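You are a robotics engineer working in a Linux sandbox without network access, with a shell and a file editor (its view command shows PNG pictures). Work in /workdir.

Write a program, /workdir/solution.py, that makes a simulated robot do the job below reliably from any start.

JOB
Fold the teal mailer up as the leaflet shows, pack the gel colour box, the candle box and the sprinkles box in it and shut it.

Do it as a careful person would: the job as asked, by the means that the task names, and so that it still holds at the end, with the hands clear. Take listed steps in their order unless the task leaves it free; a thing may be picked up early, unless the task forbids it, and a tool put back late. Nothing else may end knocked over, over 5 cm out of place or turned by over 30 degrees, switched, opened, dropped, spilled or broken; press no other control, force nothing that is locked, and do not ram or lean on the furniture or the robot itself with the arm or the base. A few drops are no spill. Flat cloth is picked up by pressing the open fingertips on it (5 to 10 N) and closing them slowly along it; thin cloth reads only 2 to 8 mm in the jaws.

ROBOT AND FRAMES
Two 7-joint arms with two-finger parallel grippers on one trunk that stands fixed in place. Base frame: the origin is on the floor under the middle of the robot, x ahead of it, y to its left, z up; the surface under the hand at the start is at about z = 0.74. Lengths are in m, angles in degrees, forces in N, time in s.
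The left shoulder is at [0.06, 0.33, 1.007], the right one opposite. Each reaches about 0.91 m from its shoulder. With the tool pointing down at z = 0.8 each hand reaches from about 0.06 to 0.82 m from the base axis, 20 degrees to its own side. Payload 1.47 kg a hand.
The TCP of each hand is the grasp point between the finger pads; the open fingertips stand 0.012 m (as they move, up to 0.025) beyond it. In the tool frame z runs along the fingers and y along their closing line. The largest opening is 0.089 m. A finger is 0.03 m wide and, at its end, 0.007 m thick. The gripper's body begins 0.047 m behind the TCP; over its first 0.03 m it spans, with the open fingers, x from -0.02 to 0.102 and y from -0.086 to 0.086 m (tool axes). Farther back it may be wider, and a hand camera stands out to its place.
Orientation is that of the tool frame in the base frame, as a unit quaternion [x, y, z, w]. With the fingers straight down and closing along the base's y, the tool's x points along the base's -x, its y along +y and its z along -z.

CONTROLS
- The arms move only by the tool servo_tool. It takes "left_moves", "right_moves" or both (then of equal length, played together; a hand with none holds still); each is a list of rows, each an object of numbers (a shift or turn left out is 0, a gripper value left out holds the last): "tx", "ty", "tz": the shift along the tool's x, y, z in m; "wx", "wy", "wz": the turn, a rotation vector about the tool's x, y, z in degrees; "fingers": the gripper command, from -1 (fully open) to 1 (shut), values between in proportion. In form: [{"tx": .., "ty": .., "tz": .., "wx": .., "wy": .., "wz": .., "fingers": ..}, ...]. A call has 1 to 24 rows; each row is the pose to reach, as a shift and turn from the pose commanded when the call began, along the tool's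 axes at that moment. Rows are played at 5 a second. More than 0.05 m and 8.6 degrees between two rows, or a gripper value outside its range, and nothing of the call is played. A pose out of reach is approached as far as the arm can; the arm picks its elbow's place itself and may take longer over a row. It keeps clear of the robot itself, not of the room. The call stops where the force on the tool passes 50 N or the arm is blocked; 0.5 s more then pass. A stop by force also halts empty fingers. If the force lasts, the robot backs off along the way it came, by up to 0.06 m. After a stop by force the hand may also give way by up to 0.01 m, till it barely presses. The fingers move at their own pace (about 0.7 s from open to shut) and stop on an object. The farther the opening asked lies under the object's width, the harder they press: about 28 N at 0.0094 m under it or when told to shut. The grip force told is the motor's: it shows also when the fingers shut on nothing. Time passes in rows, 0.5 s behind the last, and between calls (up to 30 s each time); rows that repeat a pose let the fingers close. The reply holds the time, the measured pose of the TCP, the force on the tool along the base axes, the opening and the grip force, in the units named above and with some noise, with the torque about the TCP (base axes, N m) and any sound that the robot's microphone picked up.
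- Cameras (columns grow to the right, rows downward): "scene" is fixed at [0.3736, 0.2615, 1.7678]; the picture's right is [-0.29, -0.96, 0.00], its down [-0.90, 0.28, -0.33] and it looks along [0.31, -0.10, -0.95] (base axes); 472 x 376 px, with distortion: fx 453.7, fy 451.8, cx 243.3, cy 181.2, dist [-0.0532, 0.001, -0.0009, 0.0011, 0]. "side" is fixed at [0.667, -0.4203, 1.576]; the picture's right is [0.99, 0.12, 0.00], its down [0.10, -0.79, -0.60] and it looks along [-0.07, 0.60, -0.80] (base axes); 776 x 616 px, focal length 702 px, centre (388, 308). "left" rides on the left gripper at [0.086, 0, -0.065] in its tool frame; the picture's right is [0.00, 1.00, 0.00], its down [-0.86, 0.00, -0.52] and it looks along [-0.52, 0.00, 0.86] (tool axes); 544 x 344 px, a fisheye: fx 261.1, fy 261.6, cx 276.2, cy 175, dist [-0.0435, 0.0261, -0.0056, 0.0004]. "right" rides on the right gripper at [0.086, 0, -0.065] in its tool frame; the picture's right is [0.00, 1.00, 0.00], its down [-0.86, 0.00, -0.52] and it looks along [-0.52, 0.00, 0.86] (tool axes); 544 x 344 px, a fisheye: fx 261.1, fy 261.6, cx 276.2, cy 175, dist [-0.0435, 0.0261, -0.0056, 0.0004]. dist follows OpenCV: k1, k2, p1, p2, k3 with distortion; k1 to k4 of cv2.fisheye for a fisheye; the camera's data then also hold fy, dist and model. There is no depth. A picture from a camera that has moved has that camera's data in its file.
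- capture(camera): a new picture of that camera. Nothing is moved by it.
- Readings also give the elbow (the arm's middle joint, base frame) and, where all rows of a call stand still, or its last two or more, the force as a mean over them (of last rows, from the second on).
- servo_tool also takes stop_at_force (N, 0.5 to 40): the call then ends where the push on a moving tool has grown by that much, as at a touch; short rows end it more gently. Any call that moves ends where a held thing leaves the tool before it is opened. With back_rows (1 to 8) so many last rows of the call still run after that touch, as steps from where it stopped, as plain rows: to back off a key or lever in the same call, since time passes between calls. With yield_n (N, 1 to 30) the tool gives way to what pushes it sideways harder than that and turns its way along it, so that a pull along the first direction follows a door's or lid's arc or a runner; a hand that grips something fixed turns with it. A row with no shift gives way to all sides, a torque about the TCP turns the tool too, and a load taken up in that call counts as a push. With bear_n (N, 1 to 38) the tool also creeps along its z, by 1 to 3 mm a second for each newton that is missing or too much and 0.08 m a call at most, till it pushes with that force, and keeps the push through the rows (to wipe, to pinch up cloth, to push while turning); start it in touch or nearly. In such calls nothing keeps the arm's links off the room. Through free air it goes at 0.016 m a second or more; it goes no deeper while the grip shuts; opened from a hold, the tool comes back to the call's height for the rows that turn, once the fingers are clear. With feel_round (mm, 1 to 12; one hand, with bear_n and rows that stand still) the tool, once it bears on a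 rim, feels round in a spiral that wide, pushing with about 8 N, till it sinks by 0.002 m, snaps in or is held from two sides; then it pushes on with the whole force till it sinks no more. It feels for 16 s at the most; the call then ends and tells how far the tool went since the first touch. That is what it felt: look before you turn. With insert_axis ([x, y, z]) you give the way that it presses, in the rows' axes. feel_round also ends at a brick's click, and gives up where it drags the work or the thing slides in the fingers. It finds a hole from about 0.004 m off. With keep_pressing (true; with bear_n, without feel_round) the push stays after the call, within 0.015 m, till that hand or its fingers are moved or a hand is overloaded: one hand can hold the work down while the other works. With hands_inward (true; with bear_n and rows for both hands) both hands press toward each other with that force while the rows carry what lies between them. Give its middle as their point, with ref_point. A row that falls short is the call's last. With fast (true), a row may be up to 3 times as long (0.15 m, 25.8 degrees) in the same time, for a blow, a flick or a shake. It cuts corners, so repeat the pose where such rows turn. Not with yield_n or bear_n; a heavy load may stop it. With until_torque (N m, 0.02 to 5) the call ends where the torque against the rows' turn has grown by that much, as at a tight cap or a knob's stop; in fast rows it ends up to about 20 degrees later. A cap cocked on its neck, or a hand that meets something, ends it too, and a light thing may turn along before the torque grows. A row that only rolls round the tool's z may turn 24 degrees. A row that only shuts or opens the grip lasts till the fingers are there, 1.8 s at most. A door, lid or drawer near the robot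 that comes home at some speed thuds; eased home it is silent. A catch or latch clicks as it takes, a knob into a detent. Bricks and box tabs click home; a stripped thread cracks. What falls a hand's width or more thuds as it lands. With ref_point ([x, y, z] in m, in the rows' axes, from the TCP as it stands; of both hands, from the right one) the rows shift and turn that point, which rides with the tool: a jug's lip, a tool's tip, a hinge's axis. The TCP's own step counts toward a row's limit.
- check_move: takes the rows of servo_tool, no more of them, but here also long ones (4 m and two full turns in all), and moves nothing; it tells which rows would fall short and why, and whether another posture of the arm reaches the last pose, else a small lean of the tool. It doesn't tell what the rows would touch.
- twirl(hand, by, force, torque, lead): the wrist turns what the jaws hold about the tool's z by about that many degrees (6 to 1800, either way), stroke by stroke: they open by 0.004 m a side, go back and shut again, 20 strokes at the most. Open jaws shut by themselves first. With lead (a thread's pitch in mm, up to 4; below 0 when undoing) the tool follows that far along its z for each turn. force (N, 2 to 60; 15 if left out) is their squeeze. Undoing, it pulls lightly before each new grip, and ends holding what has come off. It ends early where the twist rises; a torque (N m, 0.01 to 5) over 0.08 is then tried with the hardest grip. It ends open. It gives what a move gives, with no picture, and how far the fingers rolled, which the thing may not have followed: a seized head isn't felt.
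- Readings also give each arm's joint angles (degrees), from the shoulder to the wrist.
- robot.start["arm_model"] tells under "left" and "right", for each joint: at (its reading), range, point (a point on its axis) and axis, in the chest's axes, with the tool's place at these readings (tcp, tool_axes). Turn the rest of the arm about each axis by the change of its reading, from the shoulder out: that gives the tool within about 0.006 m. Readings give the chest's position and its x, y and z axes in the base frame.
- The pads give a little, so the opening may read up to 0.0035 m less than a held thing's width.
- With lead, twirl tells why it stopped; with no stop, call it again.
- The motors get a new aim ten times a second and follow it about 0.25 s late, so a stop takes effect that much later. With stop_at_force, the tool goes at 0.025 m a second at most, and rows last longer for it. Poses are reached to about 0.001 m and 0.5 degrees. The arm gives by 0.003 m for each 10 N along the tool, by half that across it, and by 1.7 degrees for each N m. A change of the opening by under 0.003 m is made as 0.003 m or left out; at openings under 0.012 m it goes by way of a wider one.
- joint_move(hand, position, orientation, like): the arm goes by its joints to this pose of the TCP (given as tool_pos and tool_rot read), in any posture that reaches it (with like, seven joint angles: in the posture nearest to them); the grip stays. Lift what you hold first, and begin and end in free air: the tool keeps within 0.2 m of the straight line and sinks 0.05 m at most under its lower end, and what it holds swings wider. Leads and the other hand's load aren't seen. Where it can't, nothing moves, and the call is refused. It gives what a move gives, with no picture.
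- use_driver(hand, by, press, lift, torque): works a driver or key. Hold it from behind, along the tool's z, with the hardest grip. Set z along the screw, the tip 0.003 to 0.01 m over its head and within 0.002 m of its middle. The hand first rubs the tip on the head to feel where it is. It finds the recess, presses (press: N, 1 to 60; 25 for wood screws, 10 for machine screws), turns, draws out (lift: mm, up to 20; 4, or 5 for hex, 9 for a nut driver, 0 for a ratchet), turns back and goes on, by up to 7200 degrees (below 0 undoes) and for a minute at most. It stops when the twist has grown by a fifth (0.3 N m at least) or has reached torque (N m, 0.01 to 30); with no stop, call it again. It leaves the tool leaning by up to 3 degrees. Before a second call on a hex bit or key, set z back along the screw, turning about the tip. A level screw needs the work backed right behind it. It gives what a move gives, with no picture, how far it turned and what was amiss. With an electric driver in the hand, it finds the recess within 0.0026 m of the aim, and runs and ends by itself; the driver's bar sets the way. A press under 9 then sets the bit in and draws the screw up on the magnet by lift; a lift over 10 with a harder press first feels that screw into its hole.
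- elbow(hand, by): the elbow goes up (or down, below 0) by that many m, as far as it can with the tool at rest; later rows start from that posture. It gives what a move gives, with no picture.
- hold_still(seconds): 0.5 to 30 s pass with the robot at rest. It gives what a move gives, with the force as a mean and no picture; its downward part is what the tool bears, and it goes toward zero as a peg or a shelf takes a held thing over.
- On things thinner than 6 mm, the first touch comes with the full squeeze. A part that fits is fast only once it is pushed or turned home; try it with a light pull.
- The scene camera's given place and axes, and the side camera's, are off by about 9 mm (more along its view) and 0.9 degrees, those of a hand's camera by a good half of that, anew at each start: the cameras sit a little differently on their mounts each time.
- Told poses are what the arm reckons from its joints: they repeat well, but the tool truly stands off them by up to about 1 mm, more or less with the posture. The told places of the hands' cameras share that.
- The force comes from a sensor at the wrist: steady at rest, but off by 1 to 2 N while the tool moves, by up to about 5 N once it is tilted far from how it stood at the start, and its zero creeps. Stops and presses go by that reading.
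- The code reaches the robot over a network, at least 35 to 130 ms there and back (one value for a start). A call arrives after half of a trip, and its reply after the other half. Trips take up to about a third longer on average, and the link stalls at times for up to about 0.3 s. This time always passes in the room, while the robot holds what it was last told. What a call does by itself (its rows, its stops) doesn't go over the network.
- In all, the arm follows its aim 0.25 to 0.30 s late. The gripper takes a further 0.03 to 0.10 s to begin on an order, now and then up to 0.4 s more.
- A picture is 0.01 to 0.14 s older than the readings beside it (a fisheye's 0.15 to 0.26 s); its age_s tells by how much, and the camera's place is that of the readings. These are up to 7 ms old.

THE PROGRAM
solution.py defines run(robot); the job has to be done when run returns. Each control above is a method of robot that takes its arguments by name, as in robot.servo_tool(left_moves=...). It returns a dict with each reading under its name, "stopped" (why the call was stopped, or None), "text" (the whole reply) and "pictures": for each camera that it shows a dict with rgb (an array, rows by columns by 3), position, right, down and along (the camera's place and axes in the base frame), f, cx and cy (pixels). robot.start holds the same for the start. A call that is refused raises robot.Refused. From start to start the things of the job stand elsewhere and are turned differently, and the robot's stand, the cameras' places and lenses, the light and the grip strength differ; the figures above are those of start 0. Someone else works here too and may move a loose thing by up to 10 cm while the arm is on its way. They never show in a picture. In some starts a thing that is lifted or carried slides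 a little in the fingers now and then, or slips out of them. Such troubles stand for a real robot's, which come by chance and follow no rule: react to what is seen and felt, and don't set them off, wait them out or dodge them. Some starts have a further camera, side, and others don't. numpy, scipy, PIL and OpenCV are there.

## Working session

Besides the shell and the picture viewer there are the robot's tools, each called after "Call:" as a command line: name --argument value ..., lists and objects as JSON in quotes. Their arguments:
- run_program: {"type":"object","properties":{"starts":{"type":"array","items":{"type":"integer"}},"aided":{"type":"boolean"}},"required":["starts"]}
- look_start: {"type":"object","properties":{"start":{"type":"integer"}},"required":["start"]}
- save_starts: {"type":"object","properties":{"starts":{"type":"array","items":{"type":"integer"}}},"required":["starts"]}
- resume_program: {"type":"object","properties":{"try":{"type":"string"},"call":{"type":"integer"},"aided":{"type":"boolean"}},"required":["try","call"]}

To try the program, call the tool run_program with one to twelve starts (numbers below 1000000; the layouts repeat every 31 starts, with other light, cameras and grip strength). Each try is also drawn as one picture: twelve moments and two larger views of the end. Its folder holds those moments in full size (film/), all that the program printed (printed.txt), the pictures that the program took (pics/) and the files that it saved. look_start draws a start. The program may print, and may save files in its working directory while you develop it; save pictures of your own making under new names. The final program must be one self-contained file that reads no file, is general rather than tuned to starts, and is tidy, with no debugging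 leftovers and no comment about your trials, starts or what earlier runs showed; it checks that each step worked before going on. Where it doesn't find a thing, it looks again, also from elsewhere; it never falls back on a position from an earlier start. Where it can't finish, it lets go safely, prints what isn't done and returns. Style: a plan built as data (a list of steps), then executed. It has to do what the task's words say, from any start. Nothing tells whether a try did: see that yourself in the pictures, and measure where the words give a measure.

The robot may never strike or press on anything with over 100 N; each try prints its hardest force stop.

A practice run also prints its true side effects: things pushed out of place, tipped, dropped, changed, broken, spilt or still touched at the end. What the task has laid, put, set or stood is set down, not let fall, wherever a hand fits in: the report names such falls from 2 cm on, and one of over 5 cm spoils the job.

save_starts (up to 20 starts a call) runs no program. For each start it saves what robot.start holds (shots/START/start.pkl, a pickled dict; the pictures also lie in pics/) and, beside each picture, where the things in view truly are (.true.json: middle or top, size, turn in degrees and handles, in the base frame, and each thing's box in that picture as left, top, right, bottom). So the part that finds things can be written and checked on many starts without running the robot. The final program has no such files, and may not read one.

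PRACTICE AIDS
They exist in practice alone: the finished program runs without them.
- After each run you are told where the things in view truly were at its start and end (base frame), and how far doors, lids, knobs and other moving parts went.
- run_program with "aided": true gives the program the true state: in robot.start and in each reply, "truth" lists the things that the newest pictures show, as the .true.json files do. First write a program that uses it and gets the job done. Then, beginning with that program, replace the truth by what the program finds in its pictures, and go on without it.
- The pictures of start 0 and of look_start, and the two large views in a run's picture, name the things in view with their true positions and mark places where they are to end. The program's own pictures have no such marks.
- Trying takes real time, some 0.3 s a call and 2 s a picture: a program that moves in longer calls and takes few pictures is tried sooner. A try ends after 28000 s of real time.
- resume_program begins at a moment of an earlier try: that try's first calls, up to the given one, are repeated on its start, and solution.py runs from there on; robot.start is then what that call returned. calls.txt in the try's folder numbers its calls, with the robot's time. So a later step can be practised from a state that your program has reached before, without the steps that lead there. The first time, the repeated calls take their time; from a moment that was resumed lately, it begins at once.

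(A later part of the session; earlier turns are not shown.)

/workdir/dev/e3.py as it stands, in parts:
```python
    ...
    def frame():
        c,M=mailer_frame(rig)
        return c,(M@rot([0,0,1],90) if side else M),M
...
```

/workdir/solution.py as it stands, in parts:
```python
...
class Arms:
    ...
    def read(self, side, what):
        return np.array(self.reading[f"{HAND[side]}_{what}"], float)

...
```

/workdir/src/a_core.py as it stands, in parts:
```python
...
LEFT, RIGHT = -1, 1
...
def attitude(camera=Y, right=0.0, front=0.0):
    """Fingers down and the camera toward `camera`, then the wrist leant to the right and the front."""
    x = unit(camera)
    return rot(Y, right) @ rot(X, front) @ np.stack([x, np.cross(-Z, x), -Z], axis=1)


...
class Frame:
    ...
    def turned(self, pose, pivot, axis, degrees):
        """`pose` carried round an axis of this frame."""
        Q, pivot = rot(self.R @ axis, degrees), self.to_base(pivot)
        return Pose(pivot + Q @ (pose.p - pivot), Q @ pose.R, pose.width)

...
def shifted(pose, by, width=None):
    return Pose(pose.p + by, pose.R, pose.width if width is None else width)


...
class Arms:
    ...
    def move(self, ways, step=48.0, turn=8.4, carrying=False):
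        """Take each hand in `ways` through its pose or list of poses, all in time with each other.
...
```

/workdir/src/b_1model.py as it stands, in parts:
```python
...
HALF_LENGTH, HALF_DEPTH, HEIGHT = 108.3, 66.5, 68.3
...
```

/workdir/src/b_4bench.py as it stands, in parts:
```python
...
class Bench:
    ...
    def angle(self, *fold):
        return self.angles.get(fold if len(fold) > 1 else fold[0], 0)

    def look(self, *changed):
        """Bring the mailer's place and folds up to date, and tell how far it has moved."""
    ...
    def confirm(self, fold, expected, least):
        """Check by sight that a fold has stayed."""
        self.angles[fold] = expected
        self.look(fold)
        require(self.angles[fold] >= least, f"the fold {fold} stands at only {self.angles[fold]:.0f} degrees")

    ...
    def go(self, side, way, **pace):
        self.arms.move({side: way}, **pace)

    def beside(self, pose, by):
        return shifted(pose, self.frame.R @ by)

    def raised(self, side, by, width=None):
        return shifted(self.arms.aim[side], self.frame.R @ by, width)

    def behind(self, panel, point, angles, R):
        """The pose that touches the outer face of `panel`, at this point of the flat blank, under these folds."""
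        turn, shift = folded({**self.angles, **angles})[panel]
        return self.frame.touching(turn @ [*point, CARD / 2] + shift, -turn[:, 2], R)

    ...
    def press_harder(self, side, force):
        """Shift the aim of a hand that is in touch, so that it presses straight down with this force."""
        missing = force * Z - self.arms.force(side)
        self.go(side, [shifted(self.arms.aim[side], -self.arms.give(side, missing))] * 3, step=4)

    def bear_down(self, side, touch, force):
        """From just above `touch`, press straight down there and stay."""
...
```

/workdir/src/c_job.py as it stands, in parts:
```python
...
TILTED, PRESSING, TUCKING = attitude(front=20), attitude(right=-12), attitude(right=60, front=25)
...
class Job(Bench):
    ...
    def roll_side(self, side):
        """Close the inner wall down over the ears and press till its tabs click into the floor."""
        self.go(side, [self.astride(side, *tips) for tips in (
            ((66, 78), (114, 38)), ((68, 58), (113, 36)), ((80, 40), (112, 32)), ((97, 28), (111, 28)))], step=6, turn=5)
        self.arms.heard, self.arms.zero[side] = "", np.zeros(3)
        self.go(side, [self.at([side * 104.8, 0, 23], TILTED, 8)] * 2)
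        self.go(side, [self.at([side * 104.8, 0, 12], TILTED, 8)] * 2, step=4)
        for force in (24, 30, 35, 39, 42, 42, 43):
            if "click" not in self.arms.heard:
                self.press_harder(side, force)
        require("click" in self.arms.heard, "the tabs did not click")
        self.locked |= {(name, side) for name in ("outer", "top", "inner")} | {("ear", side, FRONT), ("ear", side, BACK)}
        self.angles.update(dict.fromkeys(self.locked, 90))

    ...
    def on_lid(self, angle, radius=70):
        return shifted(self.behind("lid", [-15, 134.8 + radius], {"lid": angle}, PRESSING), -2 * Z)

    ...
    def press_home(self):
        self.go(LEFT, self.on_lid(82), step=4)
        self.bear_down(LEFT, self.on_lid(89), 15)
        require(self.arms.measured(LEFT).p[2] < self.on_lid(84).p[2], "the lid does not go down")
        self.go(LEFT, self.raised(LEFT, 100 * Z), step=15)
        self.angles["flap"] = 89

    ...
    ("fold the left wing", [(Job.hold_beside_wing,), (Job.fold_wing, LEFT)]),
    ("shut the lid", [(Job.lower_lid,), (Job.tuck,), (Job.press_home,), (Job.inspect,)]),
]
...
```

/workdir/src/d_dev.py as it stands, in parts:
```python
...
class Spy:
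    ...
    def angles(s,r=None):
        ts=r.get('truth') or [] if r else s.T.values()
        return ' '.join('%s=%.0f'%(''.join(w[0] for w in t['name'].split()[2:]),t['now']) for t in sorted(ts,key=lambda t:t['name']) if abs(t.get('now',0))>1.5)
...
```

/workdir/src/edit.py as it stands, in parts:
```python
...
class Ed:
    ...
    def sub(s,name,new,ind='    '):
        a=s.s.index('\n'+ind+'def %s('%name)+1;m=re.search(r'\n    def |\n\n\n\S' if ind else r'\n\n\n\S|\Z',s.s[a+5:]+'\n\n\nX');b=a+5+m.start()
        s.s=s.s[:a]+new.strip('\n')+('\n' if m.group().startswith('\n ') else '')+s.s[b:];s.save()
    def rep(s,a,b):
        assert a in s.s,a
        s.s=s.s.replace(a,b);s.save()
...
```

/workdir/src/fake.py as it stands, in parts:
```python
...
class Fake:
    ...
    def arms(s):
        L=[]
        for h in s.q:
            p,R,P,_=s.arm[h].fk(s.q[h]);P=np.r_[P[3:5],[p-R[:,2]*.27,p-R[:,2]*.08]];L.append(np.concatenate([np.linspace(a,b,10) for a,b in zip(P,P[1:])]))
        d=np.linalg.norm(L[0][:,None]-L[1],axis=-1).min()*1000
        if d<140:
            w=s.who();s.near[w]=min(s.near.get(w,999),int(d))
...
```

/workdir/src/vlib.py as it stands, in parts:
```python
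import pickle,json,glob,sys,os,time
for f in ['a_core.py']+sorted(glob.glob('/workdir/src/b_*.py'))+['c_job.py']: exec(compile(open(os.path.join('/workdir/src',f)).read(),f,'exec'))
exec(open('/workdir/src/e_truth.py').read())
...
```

```bash
cd /workdir/src; ./lg 048_start39 401 436 200; cd ../runs; for d in 048_*; do echo $d; awk '/^== 13.1 tuck/{p++;next} /^== 13.3|^PRINT/{if(p)p=9} p==1' $d/log.txt | grep -v -E ' P |^==' | sed 's/  */ /g; s/press_harder:3/ph/; s/ t[0-9]* / /; s/tuck://; s/,74[0-9]//' | cut -c1-90 | tr '\n' ';' | cut -c1-700; echo; done
```

```text
#402 t663 turn_hand:4 l=-3 L -1,0,0 R 0,1,1
#403 t665 J turn_hand:5 liw=101 can=482,64,752/-180/0 L -1,0,0 R 1,1,1
#404 t668 approach:3 llw=89 L -1,0,0 R 0,1,1
look #407 lower_lid ag 0.91 0.2s err -0.2,-1.1,-0.2 wa-=96(90) wi+=82(92)
#408 t669 lower_lid:9 L -1,1,0 R 1,0,1
#409 t671 lower_lid:10 l=2 tf=91 L 0,1,4 R 0,1,1
#410 t673 let_go:2 m480,130,741/-91/0 rwt=76 tf=90 l=0 L -1,0,4 R 1,1,1
#411 t674 lower_lid:13 L -1,1,4 R 1,0,1
#412 t676 turn_hand:4 L -1,0,4 R 1,1,0
#413 t679 J turn_hand:5 L -1,0,4 R 2,2,2
#414 t682 lower_lid:15 m484,131,741/-92/0 bw=91 l=51 tf=85 gel=480,188,752/179/0 can=484,64,752/179/0 spr=484,128,752/178/0 L -1,0,3 R 2,2,2
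look #417 lower_lid ag 0.97 0.6s err 0.9,-6.5,1.1 lid=56(51) wi+=82(92)
== 13.1 tuck #417 t682 | 
#418 t686 tuck:5 m541,129,741/-94/0 l=66 tf=84 gel=540,188,752/177/0 can=540,64,752/177/0 spr=540,124,752/176/0 L -1,0,2 R 2,2,2
look #421 tuck ag 0.99 0.6s err 1.0,-0.4,0.2 flap=85(84) wi+=82(92)
#422 t689 tuck:9 L 0,0,2 R 2,2,2
#423 t691 tuck:10 m553,131,741/-89/0 tf=96 gel=548,190,752/-178/0 can=556,64,752/-178/0 spr=552,128,752/-179/0 L 0,1,1 R 2,2,2
#424 t696 tuck:12 m555,131,741/-88/0 l=72 tf=84 gel=548,192,752/-178/0 can=560,64,752/-177/0 spr=556,128,752/-178/0 L -1,2,2 R 2,3,2
#425 t697 tuck:12 l=76 L 0,2,2 R 2,3,2
#426 t700 tuck:14 L -1,1,2 R 2,2,2
== 13.2 press_home #426 t700 | 
#427 t702 press_home:1 l=82 tf=75 L 0,2,3 R 2,2,2
#428 t703 bear_down:2 fw=91 l=87 tf=51 L 0,1,20 R 2,2,2
#429 t705 press_harder:3 tf=50 L 0,2,17 R 2,2,2
#430 t707 press_home:4 m554,132,741/-88/0 l=53 tf=68 L -1,1,0 R 2,2,2
== 13.3 inspect #430 t707 | 
#431 t709 turn_hand:4 L 0,0,1 R 0,0,0
#432 t711 J turn_hand:5 L 0,1,1 R 0,0,0
#433 t713 turn_hand:4 L 0,0,0 R 0,0,0
#434 t715 J turn_hand:5 L 0,1,0 R 0,0,0
#435 t717 view_from:2 L 0,0,1 R 0,0,0
look #438 inspect ag 0.99 0.5s err -0.1,0.4,-0.2 lid=53(53) wi-=76(89) wi+=82(92)
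PRINT Could not shut the lid: the fold lid stands at only 53 degrees
048_start31
#404 5 l=52 rlw=94 tf=85 spr=484,140,752/1/0 L -1,1,2 R 1,0,1;look #407 tuck ag 0.99 0.5s err -0.5,-0.6,0.5 flap=84(85);#408 9 m482,142/-89/0 l=51 gel=478,204,752/1/0 can=478,78,752/0/0 spr=480,140,752/1/0 L 0,;#409 10 m485,142/-88/0 l=52 tf=113 gel=480,204,752/2/0 can=484,78,752/2/0 spr=484,140,752/;#410 12 m484,142/-88/0 l=70 tf=103 L 0,3,3 R 1,-1,1;#411 14 m484,142/-87/0 l=71 tf=102 gel=478,204,752/3/0 L -1,1,2 R 1,0,1;#412 press_home:1 l=79 tf=99 L -1,2,2 R 1,0,1;#413 bear_down:2 fw=89 l=91 tf=89 L 0,3,4 R 1,0,1;#414 ph L 1,3,9 R 1,0,1;#415 ph L 0,1,13 R 1,0,1;#416 press_home:4 L 0,1,0 R 1,0,1;

048_start36

048_start38
#399 5 l=52 tf=85 L 0,0,2 R 0,-1,0;look #402 tuck ag 0.99 0.5s err -0.5,-1.1,0.2 flap=84(85) wi+=78(95);#403 9 m484,133/-91/0 gel=486,194,752/0/0 can=482,72,752/-1/0 spr=484,132,752/0/0 L 0,0,1 ;#404 10 m487,134/-90/0 l=53 tf=116 gel=488,196,752/1/0 can=484,72,752/0/0 spr=488,132,752/;#405 12 m487,134/-89/0 l=71 tf=106 gel=488,196,752/2/0 spr=488,132,752/2/0 L -1,2,2 R 0,-3;#406 14 l=72 tf=103 L -1,0,1 R 1,-1,0;#407 press_home:1 l=80 tf=98 L 0,1,2 R 0,-1,0;#408 bear_down:2 fw=89 l=91 tf=89 L 0,1,6 R 1,-1,0;#409 ph L 1,3,11 R 0,-1,0;#410 ph m486,134/-89/0 L 1,1,12 R 0,-1,0;#411 ph L 0,0,14 R 0,-1,0;#412 press_home:4 L 0,0,0 R 0,-1,0;

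048_start39
#418 5 m541,129/-94/0 l=66 tf=84 gel=540,188,752/177/0 can=540,64,752/177/0 spr=540,124,75;look #421 tuck ag 0.99 0.6s err 1.0,-0.4,0.2 flap=85(84) wi+=82(92);#422 9 L 0,0,2 R 2,2,2;#423 10 m553,131/-89/0 tf=96 gel=548,190,752/-178/0 can=556,64,752/-178/0 spr=552,128,752/;#424 12 m555,131/-88/0 l=72 tf=84 gel=548,192,752/-178/0 can=560,64,752/-177/0 spr=556,128;#425 12 l=76 L 0,2,2 R 2,3,2;#426 14 L -1,1,2 R 2,2,2;#427 press_home:1 l=82 tf=75 L 0,2,3 R 2,2,2;#428 bear_down:2 fw=91 l=87 tf=51 L 0,1,20 R 2,2,2;#429 ph tf=50 L 0,2,17 R 2,2,2;#430 press_home:4 m554,132/-88/0 l=53 tf=68 L -1,1,0 R 2,2,2;

048_start40
#406 5 llw=88 l=53 L -1,1,2 R 0,1,0;look #409 tuck ag 0.98 0.5s err -0.5,-1.1,0.5 flap=84(84);#410 9 m478,130/-89/0 gel=476,190,752/1/0 spr=478,128,752/1/0 L -1,1,2 R -1,1,0;#411 10 m482,131/-87/0 l=54 tf=111 gel=480,192,752/2/0 can=484,70,752/2/0 spr=482,128,752/;#412 12 m481,131/-87/0 llw=89 l=73 tf=102 gel=478,192,752/3/0 can=484,70,752/3/0 spr=480,1;#413 14 L -2,1,1 R -1,0,0;#414 press_home:1 l=81 tf=97 L -1,2,1 R 0,1,0;#415 bear_down:2 fw=89 l=91 tf=89 L 0,4,7 R -1,1,0;#416 ph L -1,2,11 R -1,1,0;#417 ph L -1,1,14 R -1,1,0;#418 press_home:4 L -1,0,-1 R -1,1,0;

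048_start43
#421 5 L 0,1,3 R 0,0,0;look #424 tuck ag 0.99 0.5s err 0.6,-1.0,0.0 flap=84(84) wi+=74(94);#425 9 m480,129/-90/0 l=52 gel=476,188,752/0/0 L 0,1,2 R 0,0,0;#426 10 m484,130/-88/0 l=54 riw=102 tf=110 gel=480,188,752/2/0 spr=488,124,752/4/0 L 0,2,1;#427 12 m483,130/-88/0 l=73 tf=102 gel=478,190,752/2/0 L 1,3,2 R 0,1,0;#428 14 L 0,1,2 R 0,0,0;#429 press_home:1 l=81 tf=97 L 1,2,2 R 0,1,0;#430 bear_down:2 fw=89 l=91 tf=89 L 1,2,9 R 0,0,0;#431 ph L 0,3,12 R 0,0,0;#432 ph L 1,2,14 R 0,0,0;#433 press_home:4 L 0,1,0 R 0,1,0;

048_start48
#387 5 l=52 tf=84 L 0,0,3 R 0,-1,0;look #390 tuck ag 0.98 0.5s err 0.8,-1.0,0.2 flap=86(84) wi-=79(89) wi+=79(94);#391 9 m487,130/-90/0 lwt=80 gel=484,188,752/-1/0 can=490,66,752/0/0 spr=484,128,752/0/0 L;#392 10 m491,131/-89/0 l=53 riw=103 tf=109 gel=488,190,752/1/0 can=494,68,752/2/0 spr=488,;#393 12 m489,130/-89/0 l=73 rwt=76 tf=102 gel=484,190,752/1/0 can=494,66,752/2/0 spr=488,1;#394 14 L 0,0,2 R 0,0,0;#395 press_home:1 l=81 tf=97 L 1,1,2 R 0,0,0;#396 bear_down:2 fw=89 l=91 tf=89 L 0,3,8 R 0,0,0;#397 ph L 0,2,12 R 0,0,1;#398 ph L 1,2,13 R 0,0,0;#399 press_home:4 m489,131/-89/0 can=492,68,752/2/0 spr=486,128,752/2/0 L 0,0,0 R 0,0,0;

048_start50
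#385 5 m483,131/-91/0 l=51 L -1,0,3 R 0,0,1;look #388 tuck ag 0.99 0.5s err 1.0,-0.4,0.1 flap=84(84) wi+=79(94);#389 9 m482,131/-91/0 gel=484,192,752/179/0 can=482,68,752/-180/0 spr=476,130,752/179/0 L ;#390 10 m485,131/-90/0 l=52 tf=111 gel=488,194,752/-180/0 can=486,68,752/-179/0 spr=480,13;#391 12 m484,131/-89/0 llw=89 l=73 tf=102 gel=486,194,752/-179/0 can=486,68,752/-178/0 L -;#392 14 l=72 L -1,1,0 R 0,0,1;#393 press_home:1 l=80 tf=98 L -1,1,2 R 0,0,1;#394 bear_down:2 fw=89 l=91 tf=89 L 0,4,7 R 0,0,1;#395 ph L -1,0,13 R 0,0,1;#396 press_home:4 L -1,0,0 R 0,0,1;

048_start51
#401 5 l=52 tf=85 L 0,0,3 R 0,-1,0;look #404 tuck ag 0.99 0.5s err 1.6,-1.4,0.0 flap=85(85) wi-=85(92) wi+=87(94);#405 9 m485,128/-91/0 gel=484,188,752/-180/0 can=486,64,752/-179/0 L 1,1,2 R 0,-1,0;#406 10 m487,128/-90/0 l=53 tf=112 gel=486,188,752/-179/0 can=488,64,752/-178/0 spr=486,12;#407 12 m487,128/-89/0 l=72 tf=102 gel=484,188,752/-178/0 spr=486,126,752/-179/0 L 0,2,2 R;#408 14 L 0,1,2 R 0,-1,0;#409 press_home:1 l=80 tf=98 L -1,1,2 R 0,-1,0;#410 bear_down:2 fw=89 l=91 tf=89 L 0,2,6 R 0,-1,0;#411 ph L 1,2,11 R 0,-1,0;#412 ph L 0,1,14 R 0,-1,0;#413 press_home:4 m487,129/-89/0 spr=484,126,752/-179/0 L 0,0,0 R 0,-1,0;

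048_start53
#389 5 l=51 tf=84 L 0,1,2 R 0,-3,-3;look #392 tuck ag 0.98 0.5s err 0.0,-0.5,0.1 flap=85(84) wi-=73(88);#393 9 m487,131/-90/0 l=50 gel=484,192,752/0/0 can=486,70,752/0/0 L 1,1,1 R 1,-3,-3;#394 10 m492,132/-87/0 l=52 tf=110 gel=488,192,752/3/0 can=494,72,752/2/0 spr=492,132,752/;#395 12 llw=89 l=73 tf=102 spr=492,132,752/3/0 L 1,1,1 R 0,-3,-3;#396 14 L 0,1,1 R 0,-3,-3;#397 press_home:1 l=80 tf=98 L 0,2,2 R 0,-3,-3;#398 bear_down:2 fw=89 l=91 tf=89 L 1,3,6 R 0,-3,-3;#399 ph L 2,3,11 R 0,-3,-3;#400 ph L 1,2,13 R 0,-3,-3;#401 press_home:4 L 0,0,-1 R 0,-3,-3;

048_start54
#387 5 l=54 L 0,0,2 R -1,0,0;look #390 tuck ag 0.99 0.5s err 0.1,0.2,-0.0 flap=86(84) wi-=82(89) wi+=80(93);#391 9 m486,132/-91/0 l=53 gel=486,192,752/179/0 can=486,72,752/179/0 spr=484,132,752/179/;#392 10 m490,132/-89/0 l=55 tf=109 gel=488,194,752/-180/0 can=492,72,752/-179/0 spr=488,13;#393 12 m489,133/-88/0 l=75 tf=101 gel=486,196,752/-179/0 spr=488,132,752/-179/0 L 0,1,2 R;#394 14 L -1,0,1 R -1,0,0;#395 press_home:1 l=83 tf=96 L 0,1,2 R -1,0,0;#396 bear_down:2 fw=89 l=91 tf=89 L 0,1,11 R -1,0,0;#397 ph L 0,2,14 R -1,0,0;#398 press_home:4 L 0,0,0 R -1,0,0;

048_start55
#400 5 l=53 L 0,1,2 R 2,2,-1;look #403 tuck ag 0.99 0.6s err 0.4,-0.9,-0.0 flap=82(82) wi+=67(93);#404 9 m477,132/-90/0 l=52 gel=472,192,752/0/0 can=474,68,752/-4/0 spr=474,128,752/0/0 L 1;#405 10 m484,133/-87/0 l=55 tf=108 gel=476,192,752/3/0 can=484,70,752/-1/0 spr=480,128,752;#406 12 l=72 tf=102 gel=476,192,752/4/0 can=484,70,752/0/0 L 0,1,2 R 2,2,-1;#407 14 L 0,0,1 R 2,1,-1;#408 press_home:1 l=80 tf=98 L 1,1,2 R 2,1,-1;#409 bear_down:2 fw=89 l=91 tf=89 L 1,2,5 R 2,1,-1;#410 ph L 1,0,10 R 2,1,-1;#411 ph L 0,0,14 R 2,1,-1;#412 press_home:4 L 0,0,0 R 2,1,-1;
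```

```bash
cd /workdir/src; ./lg 048_start39 459 486 150 | grep -v ' P ' | sed 's/ gel=.* L / L /; s/ can=.* L / L /'; ./lg 048_start39 300 326 260 | grep -v -E ' P |turn_hand'; ./lg 048_start43 303 312 260 | grep -v -E ' P |turn_hand'; grep -h -E "stopped in|50 N" ../runs/048*/log.txt | cut -c1-200
```

```text
#459 t750 J turn_hand:5 L 0,0,1 R 0,0,0
== 13.0 lower_lid #459 t750 | bw=91 fw=91 lbe=90 lfe=90 liw=101 llw=89 low=90 lwt=79 l=53 rbe=90 rfe=90 riw=103 rlw=92 row=90 rwt=76 tf=68
#460 t751 turn_hand:4 L 0,1,0 R 0,0,0
#461 t752 J turn_hand:5 L 0,1,0 R 0,1,0
#462 t755 approach:3 L 0,1,1 R 0,0,0
look #465 lower_lid ag 0.98 0.3s err 0.4,0.3,-0.2 wi-=75(89)
#466 t756 lower_lid:9 L 0,1,1 R 0,0,0
#467 t758 lower_lid:10 l=54 tf=69 L -1,0,1 R 0,0,0
#468 t759 turn_hand:4 L -1,0,1 R 0,0,0
#469 t762 J turn_hand:5 L -1,0,1 R 2,2,2
#470 t765 lower_lid:15 l=55 L 0,0,1 R 2,2,2
look #473 lower_lid ag 1.00 0.6s err 0.7,-0.4,0.0 lid=55(55) wi-=75(89)
== 13.1 tuck #473 t765 | 
#474 t768 tuck:5 L 0,1,1 R 2,2,2
look #477 tuck ag 0.98 0.7s err 0.7,-0.7,0.1 flap=70(69) wi-=75(89)
#478 t772 tuck:9 L -1,1,1 R 2,2,2
#479 t774 tuck:10 m570,135,741/-84/0 l=60 riw=104 tf=86 L 0,1,1 R 3,2,2
#480 t777 tuck:12 m569,135,741/-84/0 l=78 tf=84 L 0,1,2 R 2,2,2
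#481 t780 tuck:14 l=77 L -1,1,2 R 2,3,2
== 13.2 press_home #481 t780 | 
#482 t782 press_home:1 l=83 tf=74 L 0,3,4 R 2,2,2
#483 t784 bear_down:2 l=87 tf=50 L -1,2,21 R 2,2,2
#484 t785 press_harder:3 tf=48 L 0,0,18 R 2,2,2
#485 t787 press_home:4 m566,136,741/-84/0 l=55 tf=68 L -1,1,1 R 2,2,2
== 13.3 inspect #485 t787 | 
#486 t789 turn_hand:4 L 0,1,1 R 0,1,0
#300 t488 pick:12 L -1,0,0 R 0,0,0
#301 t491 pick:13 L 0,0,0 R 0,1,0
#302 t492 pick:14 spr=514,-248,758/80/0 L 0,0,0 R 0,1,2
== 10.1 put_in sprinkles box 2 #302 t492 | 
#303 t494 put_in:9 spr=506,-236,758/87/0 L 0,0,0 R 0,0,0 stopped in row 5 (right hand): the held thing left the tool; the commanded pose is now the measured one
PRINT Could not pack the sprinkles box: stopped in row 5 (right hand): the held thing left the tool; the commanded pose is now the measured one
#304 t495 withdraw:5 L 0,0,0 R 0,1,0
#305 t496 withdraw:12 L 0,0,0 R 0,0,0
#306 t497 withdraw:5 L 0,0,0 R 0,1,0
#307 t499 withdraw:12 L 0,0,0 R 0,0,0
#314 t513 view_from:2 L 0,0,0 R 1,1,0
#317 t518 view_from:2 L 0,0,0 R 2,1,0
look #320 take_stock ag 0.98 0.8s err -0.2,0.7,-0.3 wa-=89(89) wa+=88(89) lid=-6(-7) flap=1(-1) wi-=2(0) wi+=1(0)
== 10.0 pick sprinkles box #324 t528 | bw=89 fw=89 lbe=90 lfe=90 liw=100 low=90 lwt=79 l=-7 rbe=90 rfe=90 riw=102 row=90 rwt=78
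#325 t532 find:4 L 0,0,0 R 0,0,0
look #327 right spr foot 8.0 506,-237,86 err -0.2,-0.4,-0.7
#303 t492 pick:12 L 2,2,2 R 0,0,0
#304 t494 pick:13 L 2,2,2 R 0,0,0
#305 t496 pick:14 spr=564,-168,758/-73/0 L 2,2,2 R 0,0,0
== 10.1 put_in sprinkles box 2 #305 t496 | 
#306 t497 put_in:9 spr=496,-162,758/-49/0 L 2,2,2 R 0,0,0 stopped in row 6 (right hand): the held thing left the tool; the commanded pose is now the measured one
PRINT Could not pack the sprinkles box: stopped in row 6 (right hand): the held thing left the tool; the commanded pose is now the measured one
#307 t498 withdraw:5 L 2,2,2 R 0,0,-1
#308 t500 withdraw:12 L 2,2,2 R -1,0,0
#309 t502 withdraw:5 L 2,2,2 R -1,0,0
#310 t503 withdraw:12 L 2,2,2 R 0,0,0
#258 t430 put_in:18 m450,230,741/-91/0 gel=452,254,752/-1/0 L -1,2,0 R -1,0,0 stopped in row 12 (right hand): the force on the tool changed by as much as was asked; the commanded pose now lies on the 
#289 t468 put_in:18  can=452,208,752/-1/1 L 0,1,0 R 0,0,1 stopped in row 12 (right hand): the force on the tool changed by as much as was asked; the commanded pose now lies on the row's line, as far a
#320 t504 put_in:18  spr=452,228,758/-1/0 L -1,2,-1 R 0,-1,0 stopped in row 11 (right hand): the force on the tool changed by as much as was asked; the commanded pose now lies on the row's line, as fa
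#253 t442 put_in:18 m479,191,741/-90/0 gel=480,216,752/0/0 L 0,0,0 R 0,-1,0 stopped in row 13 (right hand): the force on the tool changed by as much as was asked; the commanded pose now lies on the ro
#284 t481 put_in:18  can=480,168,752/0/0 L 0,0,0 R 0,0,0 stopped in row 13 (right hand): the force on the tool changed by as much as was asked; the commanded pose now lies on the row's line, as far al
#315 t519 put_in:18  spr=480,190,760/0/0 L 0,0,0 R 1,-1,0 stopped in row 11 (right hand): the force on the tool changed by as much as was asked; the commanded pose now lies on the row's line, as far a
#36 t53 pinch:1 m564,148,742/-19/0 liw=73 lwt=13 L 0,0,0 R 1,-1,2 stopped in row 1 (right hand): the force on the tool passed its limit at 50 N (the readings are from after the stop); the commanded po
#251 t431 put_in:18 m480,131,741/-90/0 gel=480,156,752/-179/1 L 0,0,0 R 0,0,1 stopped in row 12 (right hand): the force on the tool changed by as much as was asked; the commanded pose now lies on the 
#282 t468 put_in:18 m480,132,741/-90/0 can=484,108,752/180/0 L -1,0,0 R 0,0,0 stopped in row 12 (right hand): the force on the tool changed by as much as was asked; the commanded pose now lies on the 
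#303 t494 put_in:9  spr=506,-236,758/87/0 L 0,0,0 R 0,0,0 stopped in row 5 (right hand): the held thing left the tool; the commanded pose is now the measured one
PRINT Could not pack the sprinkles box: stopped in row 5 (right hand): the held thing left the tool; the commanded pose is now the measured one
#345 t554 put_in:18  spr=484,128,756/180/0 L 0,0,0 R 1,0,1 stopped in row 11 (right hand): the force on the tool changed by as much as was asked; the commanded pose now lies on the row's line, as far 
#260 t438 put_in:18 m483,199,741/-91/0 gel=488,224,752/-1/0 L -4,1,-2 R 0,0,0 stopped in row 13 (right hand): the force on the tool changed by as much as was asked; the commanded pose now lies on the 
#291 t472 put_in:18  can=484,176,752/0/0 L -4,1,-1 R 0,0,0 stopped in row 12 (right hand): the force on the tool changed by as much as was asked; the commanded pose now lies on the row's line, as far 
#322 t508 put_in:18  spr=486,196,756/0/0 L -3,1,-2 R 1,0,0 stopped in row 11 (right hand): the force on the tool changed by as much as was asked; the commanded pose now lies on the row's line, as far 
#155 t284 pull_walls_up:4  bw=83 fw=86 rfe=90 L 1,0,2 R 0,0,3 stopped in row 8 (right hand): the held thing left the tool; the commanded pose is now the measured one
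#254 t435 put_in:18 m479,131,741/-90/0 gel=480,152,752/0/0 L 2,2,2 R 0,0,0 stopped in row 12 (right hand): the force on the tool changed by as much as was asked; the commanded pose now lies on the row
#285 t470 put_in:18  can=482,106,752/0/0 L 2,2,2 R 0,0,0 stopped in row 12 (right hand): the force on the tool changed by as much as was asked; the commanded pose now lies on the row's line, as far al
#306 t497 put_in:9  spr=496,-162,758/-49/0 L 2,2,2 R 0,0,0 stopped in row 6 (right hand): the held thing left the tool; the commanded pose is now the measured one
PRINT Could not pack the sprinkles box: stopped in row 6 (right hand): the held thing left the tool; the commanded pose is now the measured one
#348 t556 put_in:18  spr=484,128,756/0/0 L 0,0,0 R 0,0,0 stopped in row 11 (right hand): the force on the tool changed by as much as was asked; the commanded pose now lies on the row's line, as far al
#252 t415 put_in:18  gel=480,152,752/0/0 L -1,0,0 R 0,0,0 stopped in row 12 (right hand): the force on the tool changed by as much as was asked; the commanded pose now lies on the row's line, as far a
#283 t451 put_in:18  can=484,104,752/0/0 L 0,0,0 R 0,0,0 stopped in row 12 (right hand): the force on the tool changed by as much as was asked; the commanded pose now lies on the row's line, as far al
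#314 t488 put_in:18  spr=482,128,758/0/0 L 0,0,0 R 0,0,0 stopped in row 11 (right hand): the force on the tool changed by as much as was asked; the commanded pose now lies on the row's line, as far al
#250 t420 put_in:18  gel=484,156,752/179/0 L 0,0,0 R 0,0,0 stopped in row 13 (right hand): the force on the tool changed by as much as was asked; the commanded pose now lies on the row's line, as far 
#281 t458 put_in:18  can=480,108,752/180/0 L 0,0,0 R 0,0,0 stopped in row 13 (right hand): the force on the tool changed by as much as was asked; the commanded pose now lies on the row's line, as far 
#312 t494 put_in:18  spr=480,130,760/-180/1 L -1,0,1 R 1,1,0 stopped in row 11 (right hand): the force on the tool changed by as much as was asked; the commanded pose now lies on the row's line, as fa
#156 t277 pull_walls_up:4  bw=82 fw=85 L 0,-1,1 R 0,0,4 stopped in row 8 (right hand): the held thing left the tool; the commanded pose is now the measured one
#255 t418 put_in:18 m483,191,741/-90/0 gel=486,216,752/180/0 L 0,0,0 R 0,0,0 stopped in row 13 (right hand): the force on the tool changed by as much as was asked; the commanded pose now lies on the r
#286 t454 put_in:18  can=486,166,752/180/0 L 0,0,0 R 0,0,0 stopped in row 12 (right hand): the force on the tool changed by as much as was asked; the commanded pose now lies on the row's line, as far 
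#317 t489 put_in:18  spr=484,188,758/-180/0 L 0,0,0 R 1,0,0 stopped in row 11 (right hand): the force on the tool changed by as much as was asked; the commanded pose now lies on the row's line, as far
#254 t434 put_in:18  gel=482,152,752/0/1 L 0,0,-1 R 0,0,1 stopped in row 10 (right hand): the force on the tool changed by as much as was asked; the commanded pose now lies on the row's line, as far a
#285 t470 put_in:18  can=484,106,752/1/0 L 0,0,-1 R 0,0,1 stopped in row 13 (right hand): the force on the tool changed by as much as was asked; the commanded pose now lies on the row's line, as far a
#316 t508 put_in:18  spr=484,128,756/0/0 L 1,0,-1 R 0,0,1 stopped in row 11 (right hand): the force on the tool changed by as much as was asked; the commanded pose now lies on the row's line, as far a
#252 t414 put_in:18 m480,129,741/-90/0 gel=484,152,752/180/0 L 0,0,0 R -1,1,1 stopped in row 13 (right hand): the force on the tool changed by as much as was asked; the commanded pose now lies on the 
#283 t452 put_in:18  can=484,108,752/180/0 L 0,0,0 R 0,1,1 stopped in row 12 (right hand): the force on the tool changed by as much as was asked; the commanded pose now lies on the row's line, as far 
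#314 t488 put_in:18  spr=486,128,756/-180/0 L 0,0,0 R 0,1,1 stopped in row 11 (right hand): the force on the tool changed by as much as was asked; the commanded pose now lies on the row's line, as far
#37 t52 pinch:1 m546,221,742/-63/0 liw=69 L 0,1,0 R 1,-1,2 stopped in row 1 (right hand): the force on the tool passed its limit at 50 N (the readings are from after the stop); the commanded pose is n
#254 t425 put_in:18  gel=480,194,752/0/0 L 1,0,0 R 0,0,0 stopped in row 13 (right hand): the force on the tool changed by as much as was asked; the commanded pose now lies on the row's line, as far al
#285 t462 put_in:18  can=480,148,752/0/0 L 0,0,0 R 1,0,0 stopped in row 12 (right hand): the force on the tool changed by as much as was asked; the commanded pose now lies on the row's line, as far al
#316 t502 put_in:18  can=482,108,752/-2/0 spr=484,168,756/0/1 L 1,0,0 R 0,0,0 stopped in row 12 (right hand): the force on the tool changed by as much as was asked; the commanded pose now lies on the 
```

```bash
cd /workdir/src; cat b_2vision.py | sed -n '95,223p'
```

```text
    """Points in the middle of the card, moved onto the face that the camera sees."""
    return points + CARD / 2 * normals * np.sign(np.sum((view.position - points) * normals, axis=1))[:, None]


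def cover(view, pixels):
    """The part of the picture that the mailer covers, given the pixels of its edge points."""
    covered = np.zeros(view.teal.shape, np.uint8)
    for i in range(len(PANELS)):
        cv2.fillPoly(covered, [np.int32(pixels[SHAPE.panel == i] * 8)], 1, shift=3)
    return covered


def silhouette(view, frame, angles):
    """The edge points on the mailer's outline in this view: number, pixel, outward direction and pixels per mm."""
    points, ways, normals = SHAPE.place(frame, angles)
    points = facing(view, points, normals)
    pixels = view.project(points)
    along = view.project(points + ways) - pixels
    out = along[:, ::-1] * [1, -1] / (np.linalg.norm(along, axis=1, keepdims=True) + 1e-9)
    covered = cover(view, pixels)
    side = sample(covered, pixels - 2.5 * out) - sample(covered, pixels + 2.5 * out)
    in_view = np.all((pixels > 4) & (pixels < np.array(covered.shape[::-1]) - 5), axis=1)
    on = np.flatnonzero((np.abs(side) > 0.9) & in_view)
    scale = view.focal[0] / np.linalg.norm(points[on] - view.position, axis=1)
    return on, pixels[on], out[on] * np.sign(side[on])[:, None], scale


def match_edges(view, frame, angles, reach):
    """For the outline's points, the nearest place within `reach` mm where teal gives way to wood."""
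    on, pixels, out, scale = silhouette(view, frame, angles)
    steps = np.arange(-60, 61)
    lines = pixels[:, None] + steps[:, None] * out[:, None]
    teal, wood = sample(view.teal, lines) > 0.5, sample(view.wood, lines) > 0.5
    beyond = np.minimum(np.arange(len(steps)) + np.int32(3.5 + CARD * scale)[:, None], len(steps) - 1)
    edges = teal & np.roll(teal, 2, axis=1) & ~np.roll(teal, -1, axis=1) & np.take_along_axis(wood, beyond, axis=1)
    distance = np.where(edges, np.abs(steps + 0.5), np.inf)
    found = distance.min(axis=1, initial=np.inf) < np.minimum(1.5 + reach * scale, 48)
    on, out, scale = on[found], out[found], scale[found]
    rough = pixels[found] + (steps[distance[found].argmin(axis=1)] + 0.5)[:, None] * out
    across = sample(view.contrast, rough[:, None] + np.linspace(-2.5, 2.5, 11)[:, None] * out[:, None])
    share = np.clip((across - across[:, -1:]) / np.maximum(across[:, :1] - across[:, -1:], 1e-3), 0, 1)
    return on, rough + (share.sum(axis=1) / 2 - 2.75)[:, None] * out, out, scale


def agreement(views, frame, angles):
    """The share of the visible outline that the pictures bear out."""
    good = bad = 0
    for view in views:
        _, pixels, out, scale = silhouette(view, frame, angles)
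        step = (1.5 + 3 * scale)[:, None] * out
        good += np.sum(sample(view.teal, pixels - step) * sample(view.wood, pixels + 1.5 * step) > 0.5)
        bad += np.sum(sample(view.wood, pixels - step) + sample(view.teal, pixels + step) > 0.5)
    return good / max(good + bad, 80)


def fit(views, frame, angles, doubts, reach, mounts=None):
    """Fit the mailer's place and the folds named in `doubts` to its outline in the views.

    `doubts` tells how far each value may be off. With `mounts`, the cameras' mounting errors are
    fitted as well, and updated there. The result is the frame and the folds.
    """
    names = list(doubts)
    known = {"x": frame.origin[0], "y": frame.origin[1], "yaw": frame.yaw, **angles}
    cameras = list(mounts or ())
    prior = np.r_[[known.get(name, 0) for name in names], np.zeros(6 * len(cameras))]
    spread = np.concatenate([list(doubts.values())] + [MOUNT_DOUBT] * len(cameras))
    values = np.concatenate([prior[:len(names)]] + [mounts[camera] for camera in cameras])

    def unpack(values):
        for i, camera in enumerate(cameras):
            mounts[camera] = values[len(names) + 6 * i:][:6]
        for view in views if cameras else ():
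            view.correct(mounts[view.name])
        state = {**known, **dict(zip(names, values))}
        return Frame(state.pop("x"), state.pop("y"), state.pop("yaw")), state

    def misses(values, matches):
        points, _, normals = SHAPE.place(*unpack(values))
        return np.concatenate([
            np.sum((view.project(facing(view, points[on], normals[on])) - edge) * out, axis=1) / np.hypot(0.5, 0.6 * scale)
            for view, (on, edge, out, scale) in zip(views, matches)])

    for span in np.r_[reach, np.geomspace(reach, 2, 8), 2]:
        matches = [match_edges(view, *unpack(values), span) for view in views]
        miss = misses(values, matches)
        slopes = np.array([misses(values + 0.05 * step, matches) - miss for step in np.eye(len(values))]).T / 0.05
        change = np.zeros(len(values))
        for _ in range(4):
            weights = 0.25 / (1 + ((miss + slopes @ change) / (0.5 * span + 0.5)) ** 2)
            change = np.linalg.solve(slopes.T * weights @ slopes + np.diag(spread ** -2.0),
                                     (prior - values) / spread ** 2 - slopes.T @ (weights * miss))
        values = values + change
    return unpack(values)


def search(views, frame, angles, distance, turn):
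    """The place within this distance and turn of `frame` where the mailer best covers the teal in the views."""
    inside = SHAPE.inside(angles)
    shifts = np.stack(np.meshgrid(*[np.linspace(-distance, distance, 25)] * 2, [0]), -1).reshape(-1, 1, 3)
    options = []
    for yaw in frame.yaw + np.arange(-turn, turn + 1, 6):
        points = Frame(*frame.origin[:2], yaw).to_base(inside) + shifts
        score = sum(sample(view.merit, view.project(points)).mean(axis=1) for view in views)
        options.append((score.max(), *(frame.origin + shifts[score.argmax(), 0])[:2], yaw))
    return Frame(*max(options)[1:])


def scan(views, frame, angles, fold):
    """The angle of one fold at which the mailer best covers the teal; a hidden fold keeps its angle."""
    guess = angles.get(fold, 0)
    middle = SHAPE.place(frame, angles)[0][SHAPE.panel == list(PANELS).index(fold)].mean(axis=0)
    pixel_areas = [np.sum((middle - view.position) ** 2) / view.focal[0] ** 2 for view in views]

    def merit(angle):
        points = SHAPE.place(frame, {**angles, fold: angle})[0]
        return sum(area * np.sum(view.merit * cover(view, view.project(points)))
                   for view, area in zip(views, pixel_areas)) - 10 * abs(angle - guess)

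    return max(np.arange(wrap(guess, 5) - 15, 105, 5), key=merit)


def track(views, frame, angles, changed, fixed):
    """Follow the mailer from a guess: how well the result agrees with the views, its frame and its folds."""
    for scanned in ((), changed) if changed else ((),):
        for fold in scanned:
            angles = {**angles, fold: scan(views, frame, angles, fold)}
        doubts = {"x": 8, "y": 8, "yaw": 3, **{fold: 5 for fold, angle in angles.items() if angle and fold not in fixed}}
        frame, fitted = fit(views, frame, angles, doubts, 14)
    return agreement(views, frame, fitted), frame, fitted
```

```bash
cd /workdir/runs; ls 048_start39; cat 048_start39/printed.txt | tail -5; cd ../src; ./lg 048_start39 16 40 130 | grep -v ' P '; ./lg 048_start55 28 39 130 | grep -v ' P '; grep -l "50 N" ../runs/04*/log.txt | wc -l;  ls -d ../runs/04* | wc -l; grep -h "^#.*50 N" ../runs/04*/log.txt | awk '{print $3}' | sort | uniq -c
```

```text
calls.txt
data.pkl
film
film.png
log.txt
looks.pkl
pics
printed.txt
solution.py
states.pkl
#16 t27 J take_handle:7 L 0,0,0 R 0,0,0
#17 t32 approach:3 L -1,0,0 R 1,-1,1
look #20 take_handle ag 0.97 0.1s err 0.2,-0.4,0.1
#21 t35 bear_down:2 L -1,0,0 R 0,-2,23
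#22 t37 approach:3 L 0,0,0 R 0,-3,24
look #25 pry_side ag 0.93 0.1s err 0.2,-0.3,0.1
#26 t39 pry_side:11 L -1,0,0 R 0,-2,25
#27 t40 pry_side:14 L -1,1,4 R 0,-3,24
#28 t42 pry_side:18 L -7,0,6 R 0,-2,24
#29 t42 pry_side:18 L -8,-2,7 R 0,-2,24
#30 t45 pry_side:21 m563,147,741/-19/0 liw=67 lwt=14 L -3,-1,3 R 0,-2,24
#31 t47 pry_side:22 liw=30 lwt=0 L 0,0,0 R 0,-3,24
look #34 pry_side ag 0.93 0.5s err -0.1,-0.3,0.1 in-=29(30)
#35 t52 take_handle:12 liw=65 low=5 lwt=11 L -1,-1,0 R 0,-3,24
#36 t53 pinch:1 m564,148,742/-19/0 liw=73 lwt=13 L 0,0,0 R 1,-1,2 stopped in row 1 (right hand): the force on the tool passed its 
#37 t54 pinch:1 m564,147,741/-19/0 lwt=12 L -3,2,1 R 1,1,22
#38 t57 take_handle:16 m566,145,742/-19/0 low=6 L 0,0,0 R 0,0,0
== 1.1 drag #38 t57 | 
look #41 drag ag 0.96 0.3s err -0.2,0.1,-0.1 to-=20(12) in-=64(73)
#28 t41 pry_side:14 L 0,0,2 R 1,0,21
#29 t42 pry_side:14 L 0,0,4 R 1,1,22
#30 t43 pry_side:18 L -6,-1,5 R 1,0,22
#31 t46 pry_side:21 liw=64 lwt=16 L -2,-2,4 R 1,0,22
#32 t47 pry_side:22 liw=28 lwt=3 L 0,0,0 R 1,0,22
look #35 pry_side ag 0.96 0.3s err 0.5,-0.7,-0.1 in-=28(28)
#36 t51 take_handle:12 liw=61 low=6 lwt=15 L -1,-1,0 R 1,0,21
#37 t52 pinch:1 m546,221,742/-63/0 liw=69 L 0,1,0 R 1,-1,2 stopped in row 1 (right hand): the force on the tool passed its limit a
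#38 t53 pinch:1 m546,221,741/-63/0 liw=70 low=5 L -2,2,1 R 3,-1,23
#39 t56 take_handle:16 m546,219,741/-63/0 liw=71 lwt=14 L 0,0,1 R 1,0,0
== 1.1 drag #39 t56 | 
look #42 drag ag 0.96 0.2s err 0.0,0.2,0.0
5
31
      2 pinch:1
      1 raise_back:12
      1 raise_back:5
      1 raise_back:7
```

```bash
cd /workdir/src; cat edit.py; cp c_job.py /tmp/c_job_048.py; cat > /tmp/p.py <<'E'
from edit import Ed
e=Ed('c_job.py')
e.rep('''        for force in (24, 30, 35, 39, 42, 42, 43):
            if "click" not in self.arms.heard:
                self.press_harder(side, force)
''','''        for force, rocking in ((24, 0), (30, 0), (35, 0), (37, 1.5), (39, 2.5), (41, 3), (42, 3)):
            if "click" not in self.arms.heard:
                self.press_harder(side, force)
            if "click" not in self.arms.heard and rocking:
                self.go(side, [self.frame.turned(self.arms.aim[side], [side * 105, 0, HEIGHT], Y, side * rocking * f)
                               for f in (0.5, 1, 1, 0.5, 0, -0.5, -0.5, 0, 0)])
''')
e.sub('on_lid','''def on_lid(self, angle, radius=45, R=PRESSING):
    return shifted(self.behind("lid", [0, 134.8 + radius], {"lid": angle}, R), -3 * Z)
''')
e.sub('tuck','''def hold_lid(self):
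    """Slide the left fingertips down to near the hinge, where they press hard enough to steady the tray."""
    R = attitude(right=-12, front=-25)
    self.go(LEFT, [self.on_lid(52, 125, R), self.on_lid(53, 90, R), self.on_lid(54)], step=10, turn=5)

def tuck(self):
    """Keep the flap bent in with the right hand while the left brings its edge down behind the front wall."""
    def on_flap(lid, flap, radius):
        return self.behind("flap", [10, 264.5 + radius], {"lid": lid, "flap": flap}, TUCKING)

    self.look("flap")
    lid, flap = self.angle("lid"), self.angle("flap")
    start = on_flap(lid, flap - 22, 42)
    self.go(RIGHT, [self.beside(start, [190, -20, 10]), self.beside(start, [0, -20, 10]), start])
    self.go(RIGHT, [on_flap(lid, a, 42) for a in np.linspace(flap - 10, 118, 6)])
    self.angles["flap"] = 114
    self.look()
    course = [(58, 118, 40), (62, 118, 37), (66, 117, 33), (70, 114, 28), (74, 110, 24)]
    self.arms.move({LEFT: [self.on_lid(stage[0]) for stage in course],
                    RIGHT: [on_flap(*stage) for stage in course]}, step=4)
    self.go(RIGHT, [self.raised(RIGHT, [0, -40, 5]), self.raised(RIGHT, [130, -40, 160])], step=20)
    self.angles["lid"] = 72
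    self.confirm("flap", 100, 92)
''')
e.rep('(Job.lower_lid,), (Job.tuck,)','(Job.lower_lid,), (Job.hold_lid,), (Job.tuck,)')
e.rep('self.bear_down(LEFT, self.on_lid(89), 15)','self.bear_down(LEFT, self.on_lid(89), 22)')
E
PYTHONPATH=. python3 /tmp/p.py; ./rs 048_start36 6.2 7
```

```text
import re
class Ed:
    def __init__(s,f): s.f='/workdir/src/'+f;s.s=open(s.f).read()
    def sub(s,name,new,ind='    '):
        a=s.s.index('\n'+ind+'def %s('%name)+1;m=re.search(r'\n    def |\n\n\n\S' if ind else r'\n\n\n\S|\Z',s.s[a+5:]+'\n\n\nX');b=a+5+m.start()
        s.s=s.s[:a]+new.strip('\n')+('\n' if m.group().startswith('\n ') else '')+s.s[b:];s.save()
    def rep(s,a,b):
        assert a in s.s,a
        s.s=s.s.replace(a,b);s.save()
    def save(s): open(s.f,'w').write(s.s.rstrip('\n')+'\n')
resume from call 215
```

```bash
cd /workdir/src; cp /tmp/c_job_048.py c_job.py; python3 - <<'E'
s=open('edit.py').read()
s=s.replace("        a=s.s.index(","        if new.lstrip('\\n').startswith('def'): import textwrap;new=textwrap.indent(new,ind)\n        a=s.s.index(")
open('edit.py','w').write(s)
E
PYTHONPATH=. python3 /tmp/p.py; ./rs 048_start36 6.2 7; python3 -c "import ast;ast.parse(open('../solution.py').read())"
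```

```text
resume from call 215
```

Call:
resume_program --try "048_start36" --call 215 --aided true

```text
start 36: the program ran to its end; ended at 389 s after 10 calls; force stops 0; side effects: prize box right side is still touched; prize box right inner is still touched; picture: runs/049_start36/film.png
truly, at the start (base frame, m): teal mailer middle [0.456, 0.206, 0.741], turned -71.0 degrees; gel colour box middle [0.369, -0.178, 0.757], turned 103.0 degrees; teal mailer inside top [0.459, 0.208, 0.743], turned -71.0 degrees; candle box middle [0.55, -0.145, 0.757], turned 104.0 degrees; sprinkles box middle [0.459, -0.162, 0.758], turned 97.0 degrees; black slate board middle [0.459, -0.162, 0.744], turned 101.0 degrees; teal mailer front wall middle [0.361, 0.173, 0.741], turned to 0.0 degrees (shut 90.0, open 0.0); teal mailer right inner wall middle [0.528, 0.002, 0.741], turned to 0.0 degrees (shut 90.0, open 0.0); teal mailer back wall middle [0.55, 0.24, 0.741], turned to -0.0 degrees (shut 90.0, open 0.0); teal mailer right outer wall middle [0.503, 0.072, 0.741], turned to 0.0 degrees (shut 90.0, open 0.0); teal mailer right front ear middle [0.407, 0.046, 0.741], turned to -0.0 degrees (shut 90.0, open 0.0); teal mailer left outer wall middle [0.408, 0.341, 0.741], turned to 0.0 degrees (shut 90.0, open 0.0); teal mailer left front ear middle [0.317, 0.3, 0.741], turned to -0.0 degrees (shut 90.0, open 0.0); teal mailer right wall top middle [0.515, 0.037, 0.741], turned to 0.0 degrees (shut 90.0, open 0.0); teal mailer right back ear middle [0.594, 0.112, 0.741], turned to 0.0 degrees (shut 90.0, open 0.0); teal mailer left wall top middle [0.396, 0.376, 0.741], turned to 0.0 degrees (shut 90.0, open 0.0)
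truly, at the end (base frame, m): teal mailer middle [0.554, 0.119, 0.742], turned -97.0 degrees; gel colour box middle [0.369, -0.178, 0.757], turned 103.0 degrees; teal mailer inside top [0.558, 0.118, 0.743], turned -97.0 degrees; candle box middle [0.55, -0.145, 0.757], turned 104.0 degrees; sprinkles box middle [0.459, -0.162, 0.758], turned 97.0 degrees; teal mailer right inner wall middle [0.541, 0.017, 0.777], turned to 99.8 degrees (shut 90.0, open 0.0); teal mailer right wall top middle [0.541, 0.014, 0.81], turned to 80.5 degrees (shut 90.0, open 0.0); teal mailer right outer wall middle [0.541, 0.011, 0.776], turned to 89.7 degrees (shut 90.0, open 0.0); teal mailer right front ear middle [0.504, 0.019, 0.775], turned to 89.6 degrees (shut 90.0, open 0.0); teal mailer right back ear middle [0.578, 0.01, 0.775], turned to 89.6 degrees (shut 90.0, open 0.0); teal mailer left wall top middle [0.566, 0.223, 0.81], turned to 79.9 degrees (shut 90.0, open 0.0); teal mailer left inner wall middle [0.566, 0.219, 0.777], turned to 99.4 degrees (shut 90.0, open 0.0); teal mailer left outer wall middle [0.567, 0.226, 0.776], turned to 89.7 degrees (shut 90.0, open 0.0); teal mailer left front ear middle [0.53, 0.228, 0.775], turned to 89.6 degrees (shut 90.0, open 0.0); teal mailer left back ear middle [0.603, 0.219, 0.775], turned to 89.6 degrees (shut 90.0, open 0.0); teal mailer left lid wing middle [0.65, 0.23, 0.874], turned to 0.0 degrees (shut 90.0, open 0.0)
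truly, parts that move: teal mailer front wall turns from 90 (shut) to 0 (open) degrees: 0 at the start, 0 to 134.9 on the way, 87.6 at the end; teal mailer right inner wall turns from 90 (shut) to 0 (open) degrees: 0 at the start, 0 to 128.9 on the way, 99.8 at the end; teal mailer back wall turns from 90 (shut) to 0 (open) degrees: -0 at the start, -1.5 to 126.2 on the way, 87.9 at the end; teal mailer right outer wall turns from 90 (shut) to 0 (open) degrees: 0 at the start, -0.3 to 90.4 on the way, 89.7 at the end; teal mailer right front ear turns from 90 (shut) to 0 (open) degrees: -0 at the start, -1.6 to 158.5 on the way, 89.6 at the end; teal mailer left outer wall turns from 90 (shut) to 0 (open) degrees: 0 at the start, 0 to 90.4 on the way, 89.7 at the end; teal mailer left front ear turns from 90 (shut) to 0 (open) degrees: -0 at the start, -1.6 to 155.7 on the way, 89.6 at the end; teal mailer right wall top turns from 90 (shut) to 0 (open) degrees: 0 at the start, 0 to 81.2 on the way, 80.5 at the end
```

```bash
cd /workdir/src; ./lg 049_start36 215 240 130; ./rs 048_start39 13.1 14
```

```text
#216 t376 roll_side:2 m554,119,741/-97/0 fw=88 lbe=90 lfe=90 liw=128 low=90 lwt=40 rbe=90 rfe=90 riw=100 row=90 rwt=80 gel=368,-17
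#217 t377 roll_side:5 liw=124 lwt=53 L 0,-5,11 R 0,0,14
#218 t379 roll_side:6 liw=120 lwt=59 L 0,1,5 R 0,0,15
#219 t380 press_harder:3 liw=119 lwt=61 L 1,6,14 R 0,0,15
#220 t382 press_harder:3 liw=99 lwt=81 L 0,6,21 R 1,0,15 heard: click, click
== 6.3 press_top -1 #220 t382 | 
#221 t384 let_go:2 m554,119,742/-97/0 lwt=80 L 0,0,0 R 1,-1,16
#222 t386 press_top:4 L 0,0,0 R 1,0,15
#223 t388 bear_down:2 m554,119,741/-97/0 L 0,-1,15 R 0,0,14
#224 t389 press_top:7 m554,119,742/-97/0 L 0,0,0 R 1,0,15
PRINT The mailer is folded, packed and shut.
== end fw=88 lbe=90 lfe=90 liw=99 low=90 lwt=80 rbe=90 rfe=90 riw=100 row=90 rwt=80
resume from call 417
```

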